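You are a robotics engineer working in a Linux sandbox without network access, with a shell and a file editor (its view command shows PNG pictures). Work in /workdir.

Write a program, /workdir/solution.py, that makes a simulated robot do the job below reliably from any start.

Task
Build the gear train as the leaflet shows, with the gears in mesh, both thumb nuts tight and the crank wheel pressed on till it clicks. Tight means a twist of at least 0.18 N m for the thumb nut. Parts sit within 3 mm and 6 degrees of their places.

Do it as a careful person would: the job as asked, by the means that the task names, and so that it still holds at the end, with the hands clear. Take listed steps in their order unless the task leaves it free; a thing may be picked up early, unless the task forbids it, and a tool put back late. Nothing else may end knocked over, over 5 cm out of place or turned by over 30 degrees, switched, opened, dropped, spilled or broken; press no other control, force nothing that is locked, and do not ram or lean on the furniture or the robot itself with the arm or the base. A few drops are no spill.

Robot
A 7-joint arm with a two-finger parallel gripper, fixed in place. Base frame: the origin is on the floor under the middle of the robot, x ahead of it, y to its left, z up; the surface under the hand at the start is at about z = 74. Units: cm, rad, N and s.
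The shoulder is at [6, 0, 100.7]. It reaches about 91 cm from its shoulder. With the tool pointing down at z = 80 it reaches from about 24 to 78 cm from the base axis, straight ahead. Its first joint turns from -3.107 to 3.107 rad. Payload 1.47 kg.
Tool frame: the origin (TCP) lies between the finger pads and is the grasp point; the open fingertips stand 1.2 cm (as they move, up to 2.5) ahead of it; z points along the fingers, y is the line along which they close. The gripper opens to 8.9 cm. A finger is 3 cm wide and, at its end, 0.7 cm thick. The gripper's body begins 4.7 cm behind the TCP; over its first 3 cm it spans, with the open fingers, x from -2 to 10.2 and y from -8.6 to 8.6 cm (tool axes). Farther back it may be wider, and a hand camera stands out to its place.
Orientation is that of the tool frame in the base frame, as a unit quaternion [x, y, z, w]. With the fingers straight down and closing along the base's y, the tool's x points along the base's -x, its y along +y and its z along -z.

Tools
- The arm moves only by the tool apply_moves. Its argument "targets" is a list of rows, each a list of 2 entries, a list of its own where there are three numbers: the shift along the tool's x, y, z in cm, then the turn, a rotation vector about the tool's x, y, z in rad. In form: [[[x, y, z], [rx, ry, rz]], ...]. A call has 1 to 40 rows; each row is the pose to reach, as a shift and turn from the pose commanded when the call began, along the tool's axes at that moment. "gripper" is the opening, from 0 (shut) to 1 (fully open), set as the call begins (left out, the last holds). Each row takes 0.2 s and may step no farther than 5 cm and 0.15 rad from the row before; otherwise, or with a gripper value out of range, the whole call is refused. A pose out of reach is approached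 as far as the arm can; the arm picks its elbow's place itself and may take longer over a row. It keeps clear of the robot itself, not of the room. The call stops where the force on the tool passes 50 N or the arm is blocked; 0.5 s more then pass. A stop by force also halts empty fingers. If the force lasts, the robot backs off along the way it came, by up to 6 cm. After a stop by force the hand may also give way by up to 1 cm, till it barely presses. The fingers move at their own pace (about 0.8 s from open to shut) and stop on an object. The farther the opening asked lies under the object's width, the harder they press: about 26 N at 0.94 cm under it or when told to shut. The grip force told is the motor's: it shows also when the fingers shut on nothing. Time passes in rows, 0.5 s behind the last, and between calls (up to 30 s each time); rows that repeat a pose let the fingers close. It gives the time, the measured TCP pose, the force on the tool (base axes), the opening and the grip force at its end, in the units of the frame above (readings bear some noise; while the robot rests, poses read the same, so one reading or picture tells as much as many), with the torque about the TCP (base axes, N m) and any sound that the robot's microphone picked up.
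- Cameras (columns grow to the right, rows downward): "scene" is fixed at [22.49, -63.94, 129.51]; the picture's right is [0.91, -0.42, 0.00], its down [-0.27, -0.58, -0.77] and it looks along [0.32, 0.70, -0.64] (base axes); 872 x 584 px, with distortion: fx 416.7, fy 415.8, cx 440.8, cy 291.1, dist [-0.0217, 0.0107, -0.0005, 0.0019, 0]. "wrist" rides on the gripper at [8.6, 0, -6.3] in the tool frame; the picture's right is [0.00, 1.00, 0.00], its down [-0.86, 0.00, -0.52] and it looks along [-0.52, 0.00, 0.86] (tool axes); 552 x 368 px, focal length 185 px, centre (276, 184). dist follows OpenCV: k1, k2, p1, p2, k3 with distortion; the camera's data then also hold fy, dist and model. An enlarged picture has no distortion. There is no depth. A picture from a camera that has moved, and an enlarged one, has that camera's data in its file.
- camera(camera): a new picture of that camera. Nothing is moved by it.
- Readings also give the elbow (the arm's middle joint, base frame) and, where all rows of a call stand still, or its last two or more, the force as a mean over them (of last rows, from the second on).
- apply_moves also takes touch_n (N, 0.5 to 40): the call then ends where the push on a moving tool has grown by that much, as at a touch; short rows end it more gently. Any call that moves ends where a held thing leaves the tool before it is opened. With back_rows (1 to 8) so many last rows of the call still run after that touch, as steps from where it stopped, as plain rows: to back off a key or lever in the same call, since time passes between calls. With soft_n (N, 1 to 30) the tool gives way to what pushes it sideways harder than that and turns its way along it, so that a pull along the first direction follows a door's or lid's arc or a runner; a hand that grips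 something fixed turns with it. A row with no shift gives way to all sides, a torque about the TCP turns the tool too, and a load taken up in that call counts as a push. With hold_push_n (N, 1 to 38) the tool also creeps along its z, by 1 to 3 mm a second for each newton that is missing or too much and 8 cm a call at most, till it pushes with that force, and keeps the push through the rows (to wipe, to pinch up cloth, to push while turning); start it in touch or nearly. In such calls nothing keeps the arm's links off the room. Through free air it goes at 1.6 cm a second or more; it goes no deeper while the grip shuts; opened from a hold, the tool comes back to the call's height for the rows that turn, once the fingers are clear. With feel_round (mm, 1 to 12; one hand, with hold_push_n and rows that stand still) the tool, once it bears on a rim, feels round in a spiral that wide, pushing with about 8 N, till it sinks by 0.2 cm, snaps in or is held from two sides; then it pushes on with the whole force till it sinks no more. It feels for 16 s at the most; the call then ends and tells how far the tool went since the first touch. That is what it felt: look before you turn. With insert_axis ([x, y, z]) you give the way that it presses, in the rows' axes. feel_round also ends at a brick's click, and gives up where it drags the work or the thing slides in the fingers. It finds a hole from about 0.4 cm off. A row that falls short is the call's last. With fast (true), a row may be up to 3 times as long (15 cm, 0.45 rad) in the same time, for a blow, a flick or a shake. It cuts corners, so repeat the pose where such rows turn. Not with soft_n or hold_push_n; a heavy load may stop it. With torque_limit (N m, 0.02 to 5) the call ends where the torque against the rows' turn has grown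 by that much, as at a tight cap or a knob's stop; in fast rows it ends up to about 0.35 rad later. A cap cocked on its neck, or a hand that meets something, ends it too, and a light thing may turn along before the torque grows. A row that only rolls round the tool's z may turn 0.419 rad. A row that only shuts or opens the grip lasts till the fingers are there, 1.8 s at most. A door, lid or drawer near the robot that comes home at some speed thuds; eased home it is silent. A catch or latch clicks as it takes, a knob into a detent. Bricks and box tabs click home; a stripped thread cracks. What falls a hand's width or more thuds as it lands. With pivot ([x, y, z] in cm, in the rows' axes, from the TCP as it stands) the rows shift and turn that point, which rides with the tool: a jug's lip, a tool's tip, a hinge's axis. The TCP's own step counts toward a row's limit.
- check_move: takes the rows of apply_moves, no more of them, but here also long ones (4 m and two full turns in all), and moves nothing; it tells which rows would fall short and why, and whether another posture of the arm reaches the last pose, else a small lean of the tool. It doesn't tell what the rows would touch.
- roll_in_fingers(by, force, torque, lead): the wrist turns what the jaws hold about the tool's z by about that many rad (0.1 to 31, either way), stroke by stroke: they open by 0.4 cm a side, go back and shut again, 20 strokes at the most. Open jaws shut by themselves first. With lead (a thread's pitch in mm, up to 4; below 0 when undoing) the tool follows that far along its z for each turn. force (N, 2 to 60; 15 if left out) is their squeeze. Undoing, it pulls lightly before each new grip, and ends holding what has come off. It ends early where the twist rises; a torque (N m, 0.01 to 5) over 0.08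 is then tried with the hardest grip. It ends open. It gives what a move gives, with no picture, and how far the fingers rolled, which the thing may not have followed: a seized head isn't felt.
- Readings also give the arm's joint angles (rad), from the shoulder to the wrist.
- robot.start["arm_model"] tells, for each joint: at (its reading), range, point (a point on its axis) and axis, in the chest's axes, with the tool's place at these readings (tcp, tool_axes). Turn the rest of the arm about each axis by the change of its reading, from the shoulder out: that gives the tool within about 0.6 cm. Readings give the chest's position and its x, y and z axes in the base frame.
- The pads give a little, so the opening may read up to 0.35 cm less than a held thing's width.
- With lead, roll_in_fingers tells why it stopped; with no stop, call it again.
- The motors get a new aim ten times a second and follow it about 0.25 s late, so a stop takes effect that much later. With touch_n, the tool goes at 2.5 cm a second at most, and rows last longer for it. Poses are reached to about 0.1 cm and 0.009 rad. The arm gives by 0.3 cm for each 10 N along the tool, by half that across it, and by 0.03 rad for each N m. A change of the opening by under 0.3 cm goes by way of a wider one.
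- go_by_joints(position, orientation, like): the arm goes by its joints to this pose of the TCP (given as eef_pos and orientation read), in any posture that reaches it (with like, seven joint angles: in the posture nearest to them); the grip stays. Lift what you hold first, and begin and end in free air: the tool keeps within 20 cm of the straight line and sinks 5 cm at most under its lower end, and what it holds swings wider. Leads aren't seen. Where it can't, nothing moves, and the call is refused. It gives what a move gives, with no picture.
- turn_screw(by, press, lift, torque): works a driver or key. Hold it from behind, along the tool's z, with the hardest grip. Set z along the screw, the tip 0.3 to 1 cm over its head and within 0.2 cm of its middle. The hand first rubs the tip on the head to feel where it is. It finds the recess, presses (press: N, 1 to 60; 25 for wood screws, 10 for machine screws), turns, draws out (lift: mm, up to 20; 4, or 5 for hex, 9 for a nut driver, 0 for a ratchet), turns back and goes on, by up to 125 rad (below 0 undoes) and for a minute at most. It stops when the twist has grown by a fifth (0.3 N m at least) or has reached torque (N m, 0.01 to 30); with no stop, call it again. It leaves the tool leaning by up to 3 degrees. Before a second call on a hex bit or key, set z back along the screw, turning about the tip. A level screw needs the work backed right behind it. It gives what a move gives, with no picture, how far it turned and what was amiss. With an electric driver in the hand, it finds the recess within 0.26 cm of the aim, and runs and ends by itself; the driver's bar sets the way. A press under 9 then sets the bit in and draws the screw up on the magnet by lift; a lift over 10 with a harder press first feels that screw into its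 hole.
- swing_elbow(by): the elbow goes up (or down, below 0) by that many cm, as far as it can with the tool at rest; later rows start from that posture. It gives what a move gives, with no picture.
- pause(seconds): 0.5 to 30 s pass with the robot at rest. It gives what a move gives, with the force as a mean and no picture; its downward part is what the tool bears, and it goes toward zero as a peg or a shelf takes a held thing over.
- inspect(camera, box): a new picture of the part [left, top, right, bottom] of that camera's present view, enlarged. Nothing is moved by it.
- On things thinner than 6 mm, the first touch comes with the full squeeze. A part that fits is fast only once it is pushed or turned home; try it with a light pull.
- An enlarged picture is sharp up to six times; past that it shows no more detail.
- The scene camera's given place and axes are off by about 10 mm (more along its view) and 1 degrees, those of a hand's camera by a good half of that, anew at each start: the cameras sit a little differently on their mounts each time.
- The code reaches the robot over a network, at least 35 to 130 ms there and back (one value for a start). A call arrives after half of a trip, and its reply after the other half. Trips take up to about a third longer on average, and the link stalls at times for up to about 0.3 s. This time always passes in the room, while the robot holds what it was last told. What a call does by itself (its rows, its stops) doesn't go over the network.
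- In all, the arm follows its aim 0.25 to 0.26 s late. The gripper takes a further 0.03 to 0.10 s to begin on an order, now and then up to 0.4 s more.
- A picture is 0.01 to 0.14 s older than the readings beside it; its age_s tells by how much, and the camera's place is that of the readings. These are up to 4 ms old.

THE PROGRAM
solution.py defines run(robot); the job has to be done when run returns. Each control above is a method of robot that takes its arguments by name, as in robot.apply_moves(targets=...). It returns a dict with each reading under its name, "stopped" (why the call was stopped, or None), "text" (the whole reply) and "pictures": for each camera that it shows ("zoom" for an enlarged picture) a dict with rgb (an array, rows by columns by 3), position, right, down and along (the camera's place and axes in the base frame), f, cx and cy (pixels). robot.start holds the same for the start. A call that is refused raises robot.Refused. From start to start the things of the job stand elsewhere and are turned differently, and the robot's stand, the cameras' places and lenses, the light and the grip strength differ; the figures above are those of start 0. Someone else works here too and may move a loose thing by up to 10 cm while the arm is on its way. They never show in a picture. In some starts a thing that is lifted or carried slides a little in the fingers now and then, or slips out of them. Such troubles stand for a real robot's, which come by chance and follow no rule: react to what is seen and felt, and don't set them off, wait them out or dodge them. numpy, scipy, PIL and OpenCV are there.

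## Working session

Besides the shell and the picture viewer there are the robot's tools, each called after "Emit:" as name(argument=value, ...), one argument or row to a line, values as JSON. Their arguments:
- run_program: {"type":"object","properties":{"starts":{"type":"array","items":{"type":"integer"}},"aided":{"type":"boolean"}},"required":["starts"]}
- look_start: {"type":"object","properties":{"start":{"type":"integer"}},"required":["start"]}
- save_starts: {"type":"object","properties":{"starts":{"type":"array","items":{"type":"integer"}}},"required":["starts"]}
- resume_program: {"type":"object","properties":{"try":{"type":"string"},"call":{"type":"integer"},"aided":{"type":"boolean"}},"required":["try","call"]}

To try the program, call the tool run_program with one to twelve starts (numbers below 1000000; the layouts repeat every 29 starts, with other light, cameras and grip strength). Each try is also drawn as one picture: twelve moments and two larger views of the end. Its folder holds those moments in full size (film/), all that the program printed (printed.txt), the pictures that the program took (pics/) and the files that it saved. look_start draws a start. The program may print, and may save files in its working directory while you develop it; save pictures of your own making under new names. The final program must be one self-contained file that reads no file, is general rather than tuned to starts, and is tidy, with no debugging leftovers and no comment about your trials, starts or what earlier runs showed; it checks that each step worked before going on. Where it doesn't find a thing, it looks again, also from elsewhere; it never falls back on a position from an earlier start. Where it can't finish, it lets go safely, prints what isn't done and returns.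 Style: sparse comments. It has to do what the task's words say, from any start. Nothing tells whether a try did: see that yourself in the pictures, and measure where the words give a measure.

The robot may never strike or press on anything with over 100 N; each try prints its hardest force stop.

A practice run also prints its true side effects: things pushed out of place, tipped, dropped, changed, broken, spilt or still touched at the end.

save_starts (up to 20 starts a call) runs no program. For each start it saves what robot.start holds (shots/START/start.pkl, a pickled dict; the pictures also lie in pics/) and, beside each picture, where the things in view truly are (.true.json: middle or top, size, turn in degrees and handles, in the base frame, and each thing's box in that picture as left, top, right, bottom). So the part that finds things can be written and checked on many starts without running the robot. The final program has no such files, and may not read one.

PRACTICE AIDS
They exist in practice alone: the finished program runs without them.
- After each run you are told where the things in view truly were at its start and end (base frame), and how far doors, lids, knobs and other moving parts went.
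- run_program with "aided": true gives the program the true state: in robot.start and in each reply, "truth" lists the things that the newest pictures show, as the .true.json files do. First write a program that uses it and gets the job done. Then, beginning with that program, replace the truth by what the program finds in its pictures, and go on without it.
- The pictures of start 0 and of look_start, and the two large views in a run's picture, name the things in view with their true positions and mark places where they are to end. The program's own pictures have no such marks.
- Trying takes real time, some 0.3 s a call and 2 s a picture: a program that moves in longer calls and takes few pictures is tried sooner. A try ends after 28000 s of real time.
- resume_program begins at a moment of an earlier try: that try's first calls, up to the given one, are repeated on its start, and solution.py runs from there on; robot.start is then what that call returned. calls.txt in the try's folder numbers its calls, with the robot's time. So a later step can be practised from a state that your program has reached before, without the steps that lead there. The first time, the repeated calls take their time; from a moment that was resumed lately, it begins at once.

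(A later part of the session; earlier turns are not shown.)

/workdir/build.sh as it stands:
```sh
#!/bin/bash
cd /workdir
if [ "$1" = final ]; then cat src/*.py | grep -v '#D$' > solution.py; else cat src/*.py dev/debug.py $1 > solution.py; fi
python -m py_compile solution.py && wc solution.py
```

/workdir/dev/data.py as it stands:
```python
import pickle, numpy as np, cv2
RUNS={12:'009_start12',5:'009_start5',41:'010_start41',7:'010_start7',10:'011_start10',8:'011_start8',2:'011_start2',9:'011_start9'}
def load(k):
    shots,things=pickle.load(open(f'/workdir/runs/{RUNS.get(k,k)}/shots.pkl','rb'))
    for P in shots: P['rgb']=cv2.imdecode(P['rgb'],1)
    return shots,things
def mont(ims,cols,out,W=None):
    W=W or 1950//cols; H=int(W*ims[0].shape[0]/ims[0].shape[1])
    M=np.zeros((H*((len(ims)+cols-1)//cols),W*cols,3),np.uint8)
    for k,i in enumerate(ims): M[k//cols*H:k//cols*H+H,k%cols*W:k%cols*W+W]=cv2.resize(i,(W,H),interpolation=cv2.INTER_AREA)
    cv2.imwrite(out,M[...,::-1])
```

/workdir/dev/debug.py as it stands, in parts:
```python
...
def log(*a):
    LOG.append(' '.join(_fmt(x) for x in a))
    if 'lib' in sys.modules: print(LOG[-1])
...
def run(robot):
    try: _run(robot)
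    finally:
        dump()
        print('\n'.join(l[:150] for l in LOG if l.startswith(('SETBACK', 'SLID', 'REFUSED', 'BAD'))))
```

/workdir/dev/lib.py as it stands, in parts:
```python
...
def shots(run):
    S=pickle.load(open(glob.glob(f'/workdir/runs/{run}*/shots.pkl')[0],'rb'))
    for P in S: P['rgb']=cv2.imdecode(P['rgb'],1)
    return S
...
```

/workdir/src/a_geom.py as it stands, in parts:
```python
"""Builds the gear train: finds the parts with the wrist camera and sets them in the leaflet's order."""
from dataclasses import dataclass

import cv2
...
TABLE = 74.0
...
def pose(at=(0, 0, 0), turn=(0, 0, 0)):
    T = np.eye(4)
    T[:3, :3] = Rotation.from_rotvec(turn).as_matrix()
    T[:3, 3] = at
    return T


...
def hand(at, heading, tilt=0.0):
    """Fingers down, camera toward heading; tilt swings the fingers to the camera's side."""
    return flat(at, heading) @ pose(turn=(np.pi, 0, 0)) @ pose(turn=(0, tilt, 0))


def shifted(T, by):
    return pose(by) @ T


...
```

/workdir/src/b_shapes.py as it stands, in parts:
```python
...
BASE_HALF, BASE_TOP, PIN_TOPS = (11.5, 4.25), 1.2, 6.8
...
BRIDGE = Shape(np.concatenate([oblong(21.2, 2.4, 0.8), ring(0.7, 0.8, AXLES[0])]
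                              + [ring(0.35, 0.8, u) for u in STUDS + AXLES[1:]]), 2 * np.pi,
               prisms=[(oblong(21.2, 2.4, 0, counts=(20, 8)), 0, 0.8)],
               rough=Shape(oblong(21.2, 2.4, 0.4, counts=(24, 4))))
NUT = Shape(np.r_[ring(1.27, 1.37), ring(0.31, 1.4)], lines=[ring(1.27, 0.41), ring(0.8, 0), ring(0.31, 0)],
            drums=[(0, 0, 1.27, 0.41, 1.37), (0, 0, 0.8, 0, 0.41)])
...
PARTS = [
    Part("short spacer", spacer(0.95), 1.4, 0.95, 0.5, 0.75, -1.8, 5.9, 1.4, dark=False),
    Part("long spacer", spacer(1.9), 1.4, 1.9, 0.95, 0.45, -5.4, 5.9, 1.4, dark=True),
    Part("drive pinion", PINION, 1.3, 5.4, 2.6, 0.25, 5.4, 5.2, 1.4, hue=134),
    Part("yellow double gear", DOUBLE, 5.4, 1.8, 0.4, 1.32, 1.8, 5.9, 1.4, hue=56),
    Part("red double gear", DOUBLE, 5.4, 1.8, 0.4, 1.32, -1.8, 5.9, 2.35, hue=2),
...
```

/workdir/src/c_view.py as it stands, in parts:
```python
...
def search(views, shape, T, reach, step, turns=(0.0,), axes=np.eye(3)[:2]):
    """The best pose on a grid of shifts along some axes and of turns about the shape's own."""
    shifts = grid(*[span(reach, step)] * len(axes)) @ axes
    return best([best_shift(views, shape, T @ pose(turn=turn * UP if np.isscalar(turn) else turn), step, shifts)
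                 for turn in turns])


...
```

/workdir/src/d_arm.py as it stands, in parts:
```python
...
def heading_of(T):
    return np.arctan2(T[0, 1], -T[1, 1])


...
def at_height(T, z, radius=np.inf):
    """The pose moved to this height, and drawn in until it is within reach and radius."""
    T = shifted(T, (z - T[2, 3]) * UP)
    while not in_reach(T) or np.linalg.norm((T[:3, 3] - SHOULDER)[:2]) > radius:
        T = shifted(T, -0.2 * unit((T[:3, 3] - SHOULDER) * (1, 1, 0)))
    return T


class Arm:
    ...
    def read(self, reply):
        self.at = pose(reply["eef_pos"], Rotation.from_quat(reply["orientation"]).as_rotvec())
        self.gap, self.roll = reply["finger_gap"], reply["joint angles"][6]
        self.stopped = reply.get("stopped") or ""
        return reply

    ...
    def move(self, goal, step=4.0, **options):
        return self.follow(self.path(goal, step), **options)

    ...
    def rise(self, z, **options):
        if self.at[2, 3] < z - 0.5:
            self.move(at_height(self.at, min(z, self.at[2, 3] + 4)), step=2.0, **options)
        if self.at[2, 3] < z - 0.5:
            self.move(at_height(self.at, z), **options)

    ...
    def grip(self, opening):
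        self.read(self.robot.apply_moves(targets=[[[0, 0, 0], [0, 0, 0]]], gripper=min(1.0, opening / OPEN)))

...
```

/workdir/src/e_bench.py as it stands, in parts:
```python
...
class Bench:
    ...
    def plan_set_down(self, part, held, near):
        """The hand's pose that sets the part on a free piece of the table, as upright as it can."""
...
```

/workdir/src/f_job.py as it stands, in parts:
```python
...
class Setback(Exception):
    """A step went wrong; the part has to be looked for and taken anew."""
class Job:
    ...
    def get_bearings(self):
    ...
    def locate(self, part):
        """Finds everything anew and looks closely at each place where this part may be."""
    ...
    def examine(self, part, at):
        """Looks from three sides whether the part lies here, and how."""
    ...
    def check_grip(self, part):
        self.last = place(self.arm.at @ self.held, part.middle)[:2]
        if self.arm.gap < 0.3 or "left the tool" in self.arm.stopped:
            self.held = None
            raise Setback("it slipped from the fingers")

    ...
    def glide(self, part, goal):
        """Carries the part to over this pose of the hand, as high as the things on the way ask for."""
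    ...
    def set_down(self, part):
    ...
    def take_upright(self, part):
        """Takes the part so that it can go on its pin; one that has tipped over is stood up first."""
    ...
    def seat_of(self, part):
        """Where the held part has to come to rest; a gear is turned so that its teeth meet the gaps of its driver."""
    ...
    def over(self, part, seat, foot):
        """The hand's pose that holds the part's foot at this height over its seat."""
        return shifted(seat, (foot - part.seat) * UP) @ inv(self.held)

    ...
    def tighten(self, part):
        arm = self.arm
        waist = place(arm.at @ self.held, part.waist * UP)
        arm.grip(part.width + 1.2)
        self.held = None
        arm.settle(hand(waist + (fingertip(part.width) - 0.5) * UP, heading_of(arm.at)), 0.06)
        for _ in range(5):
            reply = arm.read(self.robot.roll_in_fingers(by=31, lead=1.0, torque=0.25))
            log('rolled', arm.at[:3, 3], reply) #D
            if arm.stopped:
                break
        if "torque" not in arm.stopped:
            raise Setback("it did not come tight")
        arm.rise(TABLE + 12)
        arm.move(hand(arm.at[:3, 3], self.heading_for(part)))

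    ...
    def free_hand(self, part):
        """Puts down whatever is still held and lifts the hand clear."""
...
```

```bash
cd /workdir && sed -n '225,268p' runs/015_start7/calls.txt | cut -c1-130; ls runs/015_start7/pics | grep png | sed -n '70,105p' | tr '\n' ' '
```

```text
225 330.6 s inspect
226 330.9 s inspect
227 332.0 s apply_moves
228 334.4 s apply_moves
229 335.4 s apply_moves
230 336.4 s apply_moves
231 337.3 s apply_moves
232 397.1 s roll_in_fingers
233 456.6 s roll_in_fingers
234 494.4 s roll_in_fingers
235 495.6 s apply_moves
236 498.3 s apply_moves
237 498.4 s inspect
238 498.6 s inspect
239 499.9 s apply_moves
240 504.1 s go_by_joints
241 505.3 s apply_moves
242 505.3 s inspect
243 506.5 s apply_moves
244 507.6 s apply_moves
245 507.7 s inspect
246 510.0 s apply_moves
247 511.2 s apply_moves
248 512.7 s apply_moves
249 516.4 s apply_moves
250 516.5 s inspect
251 516.8 s inspect
252 518.0 s apply_moves
253 520.3 s apply_moves
254 521.8 s apply_moves
255 585.1 s roll_in_fingers
256 644.9 s roll_in_fingers
257 672.1 s roll_in_fingers
258 673.3 s apply_moves
259 674.2 s apply_moves
260 675.9 s go_by_joints
261 676.9 s apply_moves
262 676.9 s inspect
263 677.0 s inspect
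264 677.1 s inspect
265 677.3 s inspect
266 677.4 s inspect
267 677.5 s inspect
268 679.7 s go_by_joints
239_zoom.png 243_zoom.png 248_zoom.png 254_zoom.png 255_zoom.png 269_zoom.png 270_zoom.png 274_zoom.png 277_zoom.png 282_zoom.png 283_zoom.png 297_zoom.png 298_zoom.png 299_zoom.png 300_zoom.png 301_zoom.png 302_zoom.png 307_zoom.png 308_zoom.png 309_zoom.png 310_zoom.png 311_zoom.png 312_zoom.png 315_zoom.png 316_zoom.png 317_zoom.png 318_zoom.png 319_zoom.png 320_zoom.png 324_zoom.png 327_zoom.png 330_zoom.png 333_zoom.png 337_zoom.png 338_zoom.png 339_zoom.png 
```

```bash
cd /workdir && cat > solution.py <<'E'
def show(tag, r):
    print(tag, r['eef_pos'], 'F', r['force'], 'T', r['torque'], 'gap', r['finger_gap'], 'j7', r['joint angles'][6], [l for l in r['text'].split('\n') if l.split(':')[0] not in ('t','eef_pos','orientation','force','torque','finger_gap','finger_force','joint angles','elbow','chest position','chest axes')])
def run(robot):
    show('start', robot.start)
    for k in range(3):
        show('roll', robot.roll_in_fingers(by=31, lead=1.0, torque=0.25))
    Z=[[[0,0,0],[0,0,0]]]
    show('grip', robot.apply_moves(targets=Z, gripper=0))
    show('pause', robot.pause(seconds=1))
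    for k in range(10):
        show('twist', robot.apply_moves(targets=[[[0,0,0],[0,0,0.012]]]*3))
    show('open', robot.apply_moves(targets=Z, gripper=0.45))
    show('grip', robot.apply_moves(targets=Z, gripper=0))
    for k in range(12):
        show('undo', robot.apply_moves(targets=[[[0,0,0],[0,0,-0.012]]]*3))
E
```

```text
(no output)
```

Emit:
resume_program(
  try="015_start7",
  call=256,
)

```text
start 7: the program ran to its end; ended at 766 s after 29 calls; force stops 0; side effects: gt nut2 is still touched; picture: runs/016_start7/film.png
truly, at the start (base frame, cm): short spacer middle [52.0, 12.8, 74.5], turned -100.0 degrees; long spacer middle [45.8, 7.4, 74.9], turned -34.0 degrees; drive pinion middle [76.5, -6.4, 76.7], turned -165.0 degrees; yellow double gear middle [38.8, 13.8, 74.9], turned -35.0 degrees; red double gear middle [61.0, 27.2, 75.3], turned -90.0 degrees; blue output gear middle [68.9, 27.2, 75.0], turned -85.0 degrees; bridge plate middle [66.1, -44.7, 74.4], turned 160.0 degrees; thumb nut middle [38.3, -5.4, 74.7], turned 140.0 degrees; thumb nut middle [42.1, 2.8, 74.7], turned -31.0 degrees; crank wheel middle [74.2, -12.5, 75.5], turned 128.0 degrees; gear tray middle [61.0, 23.0, 74.6], turned -90.0 degrees
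truly, at the end (base frame, cm): drive pinion middle [58.0, 3.3, 78.1], turned -166.0 degrees; yellow double gear middle [57.9, -0.2, 76.3], turned -31.0 degrees; red double gear middle [58.0, -3.8, 77.2], turned -56.0 degrees; blue output gear middle [57.9, -7.5, 77.9], turned 11.0 degrees; bridge plate middle [58.0, -2.1, 79.0], turned -90.0 degrees; thumb nut middle [58.0, 7.6, 80.1], turned 124.0 degrees; thumb nut middle [57.9, -11.6, 80.1], turned -51.0 degrees; crank wheel middle [74.2, -12.5, 75.5], turned 128.0 degrees; gear train base middle [57.9, -2.0, 77.3], turned -90.0 degrees; fittings tray middle [62.0, -27.0, 74.6], turned -90.0 degrees; gear train leaflet middle [90.0, -2.0, 87.3], turned -90.0 degrees; gear tray middle [61.0, 23.0, 74.6], turned -90.0 degrees
05 ['mean force: [-0.47, 0.14, 0.44]', "joints allow a turn about the tool's z of: [1.745, -5.585]"]
grip [57.87, -11.65, 82.29] F [-3.0, 0.4, 1.9] T [-0.03, 0.0, -0.03] gap 2.61 j7 1.707 ['mean force: [-1.92, 0.6, 1.06]', "joints allow a turn about the tool's z of: [1.745, -5.585]"]
undo [57.88, -11.65, 82.29] F [-3.9, 1.7, 2.1] T [-0.02, 0.03, -0.01] gap 2.61 j7 1.7 ['mean force: [-2.54, 1.36, 1.21]', "joints allow a turn about the tool's z of: [1.745, -5.585]"]
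undo [57.89, -11.64, 82.28] F [-0.5, 1.7, 1.0] T [0.05, 0.13, -0.05] gap 2.61 j7 1.681 ['mean force: [-0.39, 0.79, 0.18]', "joints allow a turn about the tool's z of: [1.745, -5.585]"]
undo [57.87, -11.64, 82.28] F [0.5, 0.4, 0.2] T [0.05, 0.09, -0.08] gap 2.61 j7 1.676 ['mean force: [-0.48, 0.38, -0.65]', "joints allow a turn about the tool's z of: [1.92, -5.585]"]
undo [57.87, -11.64, 82.28] F [0.5, -0.2, 0.2] T [0.0, -0.04, -0.1] gap 2.61 j7 1.665 ['mean force: [-0.09, -0.06, 0.16]', "joints allow a turn about the tool's z of: [1.92, -5.585]"]
undo [57.87, -11.65, 82.27] F [-0.1, -0.5, 0.7] T [-0.03, -0.03, -0.04] gap 2.61 j7 1.651 ['mean force: [-0.27, -0.44, -0.12]', "joints allow a turn about the tool's z of: [1.92, -5.585]"]
undo [57.88, -11.65, 82.27] F [-0.7, 1.1, 1.2] T [0.03, 0.07, -0.06] gap 2.61 j7 1.641 ['mean force: [-0.23, -0.07, 0.27]', "joints allow a turn about the tool's z of: [1.92, -5.585]"]
undo [57.88, -11.65, 82.27] F [-2.6, 0.4, 0.9] T [0.06, 0.03, -0.05] gap 2.61 j7 1.63 ['mean force: [-1.91, 0.6, 0.74]', "joints allow a turn about the tool's z of: [1.92, -5.411]"]
undo [57.89, -11.64, 82.27] F [-0.6, 0.8, 0.1] T [0.02, 0.08, -0.07] gap 2.61 j7 1.62 ['mean force: [-0.12, 0.24, 0.37]', "joints allow a turn about the tool's z of: [1.92, -5.411]"]
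undo [57.89, -11.64, 82.27] F [-0.3, -0.4, -0.7] T [-0.06, -0.08, -0.07] gap 2.61 j7 1.604 ['mean force: [-0.17, 0.17, -0.01]', "joints allow a turn about the tool's z of: [1.92, -5.411]"]
undo [57.88, -11.65, 82.26] F [0.3, 0.1, -0.7] T [0.02, 0.04, -0.06] gap 2.61 j7 1.593 ['mean force: [0.01, 0.06, -0.16]', "joints allow a turn about the tool's z of: [1.92, -5.411]"]
undo [57.88, -11.65, 82.26] F [0.0, -0.2, 0.1] T [0.03, 0.1, 0.0] gap 2.61 j7 1.585 ['mean force: [-0.21, -0.07, 0.09]', "joints allow a turn about the tool's z of: [1.92, -5.411]"]
undo [57.88, -11.65, 82.26] F [0.4, 0.1, 0.6] T [-0.01, -0.07, -0.06] gap 2.61 j7 1.574 ['mean force: [0.03, 0.02, 0.01]', "joints allow a turn about the tool's z of: [1.92, -5.411]"]
```

```bash
cd /workdir; cat runs/016_start7/printed.txt | sed 's/"joints allow.*\]"//' | cut -c1-330 | head -17
```

```text
start [57.88, -11.58, 82.3] F [0.3, 0.3, -0.6] T [0.05, -0.01, 0.04] gap 3.9 j7 2.995 ['mean force: [-0.12, 0.01, 0.09]', 'fingers rolled: 15.708', 'strokes: 6']
roll [57.91, -11.59, 82.31] F [0.4, 0.0, 0.3] T [0.02, 0.02, 0.0] gap 3.92 j7 2.665 ['mean force: [-0.05, -0.01, 0.06]', 'fingers rolled: 2.443', 'strokes: 3', 'stopped: it turns too hard, or the strokes slip, at about 0.24 N m']
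roll [57.92, -11.62, 82.31] F [0.5, -0.3, -0.2] T [0.03, -0.02, -0.01] gap 3.92 j7 0.546 ['mean force: [0.19, 0.27, -0.15]', 'fingers rolled: 3.543', 'strokes: 4', 'stopped: the twist at the wrist rose to the torque asked for']
roll [57.91, -11.65, 82.3] F [0.4, 0.0, 0.5] T [0.04, 0.01, -0.03] gap 3.96 j7 1.599 ['mean force: [0.06, 0.08, 0.05]', 'fingers rolled: 3.578', 'strokes: 4', 'stopped: the twist at the wrist rose to the torque asked for']
grip [57.88, -11.63, 82.31] F [-0.8, 1.2, -0.4] T [0.02, 0.13, 0.03] gap 2.61 j7 1.599 ['mean force: [-0.86, 0.41, 0.42]', ]
pause [57.88, -11.64, 82.31] F [-1.5, 1.7, 1.5] T [0.11, 0.16, 0.03] gap 2.61 j7 1.597 ['mean force: [-1.29, 0.6, 0.42]']
twist [57.88, -11.64, 82.31] F [0.4, 0.0, 0.2] T [-0.05, -0.09, 0.08] gap 2.61 j7 1.602 ['mean force: [-0.34, 0.01, 0.32]', ]
twist [57.89, -11.62, 82.31] F [0.6, -0.5, -0.1] T [0.05, 0.09, 0.01] gap 2.61 j7 1.618 ['mean force: [0.37, 0.43, 0.23]', ]
twist [57.89, -11.63, 82.31] F [1.3, 2.0, -0.8] T [0.04, 0.0, 0.16] gap 2.61 j7 1.623 ['mean force: [0.65, 0.83, 0.22]', ]
twist [57.88, -11.64, 82.31] F [0.3, 0.6, 0.2] T [0.11, 0.1, 0.06] gap 2.61 j7 1.637 ['mean force: [0.59, 0.54, 0.39]', ]
twist [57.88, -11.64, 82.31] F [-0.1, 0.5, 1.0] T [0.04, 0.08, 0.13] gap 2.61 j7 1.646 ['mean force: [-0.01, 0.1, 0.16]', ]
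twist [57.88, -11.64, 82.3] F [-0.9, 0.8, 1.3] T [0.0, 0.06, 0.12] gap 2.61 j7 1.66 ['mean force: [0.11, 0.26, 0.22]', ]
twist [57.88, -11.64, 82.3] F [-1.0, 0.5, 0.1] T [-0.01, -0.09, 0.09] gap 2.61 j7 1.665 ['mean force: [-0.09, -0.05, 0.27]', ]
twist [57.88, -11.65, 82.3] F [-0.5, 0.6, 0.1] T [-0.02, -0.05, 0.09] gap 2.61 j7 1.682 ['mean force: [0.07, -0.41, 0.21]', ]
twist [57.88, -11.65, 82.3] F [-2.7, 2.1, 0.6] T [-0.01, 0.01, 0.1] gap 2.61 j7 1.688 ['mean force: [-2.41, 0.65, 0.89]', ]
twist [57.88, -11.66, 82.29] F [-3.3, 1.7, 0.8] T [-0.01, 0.03, 0.07] gap 2.61 j7 1.705 ['mean force: [-2.69, 1.08, 0.89]', ]
open [57.97, -11.71, 82.31] F [0.7, -0.1, 0.6] T [-0.01, 0.01, 0.0] gap 3.94 j7 1.705 ['mean force: [-0.47, 0.14, 0.44]', ]
```

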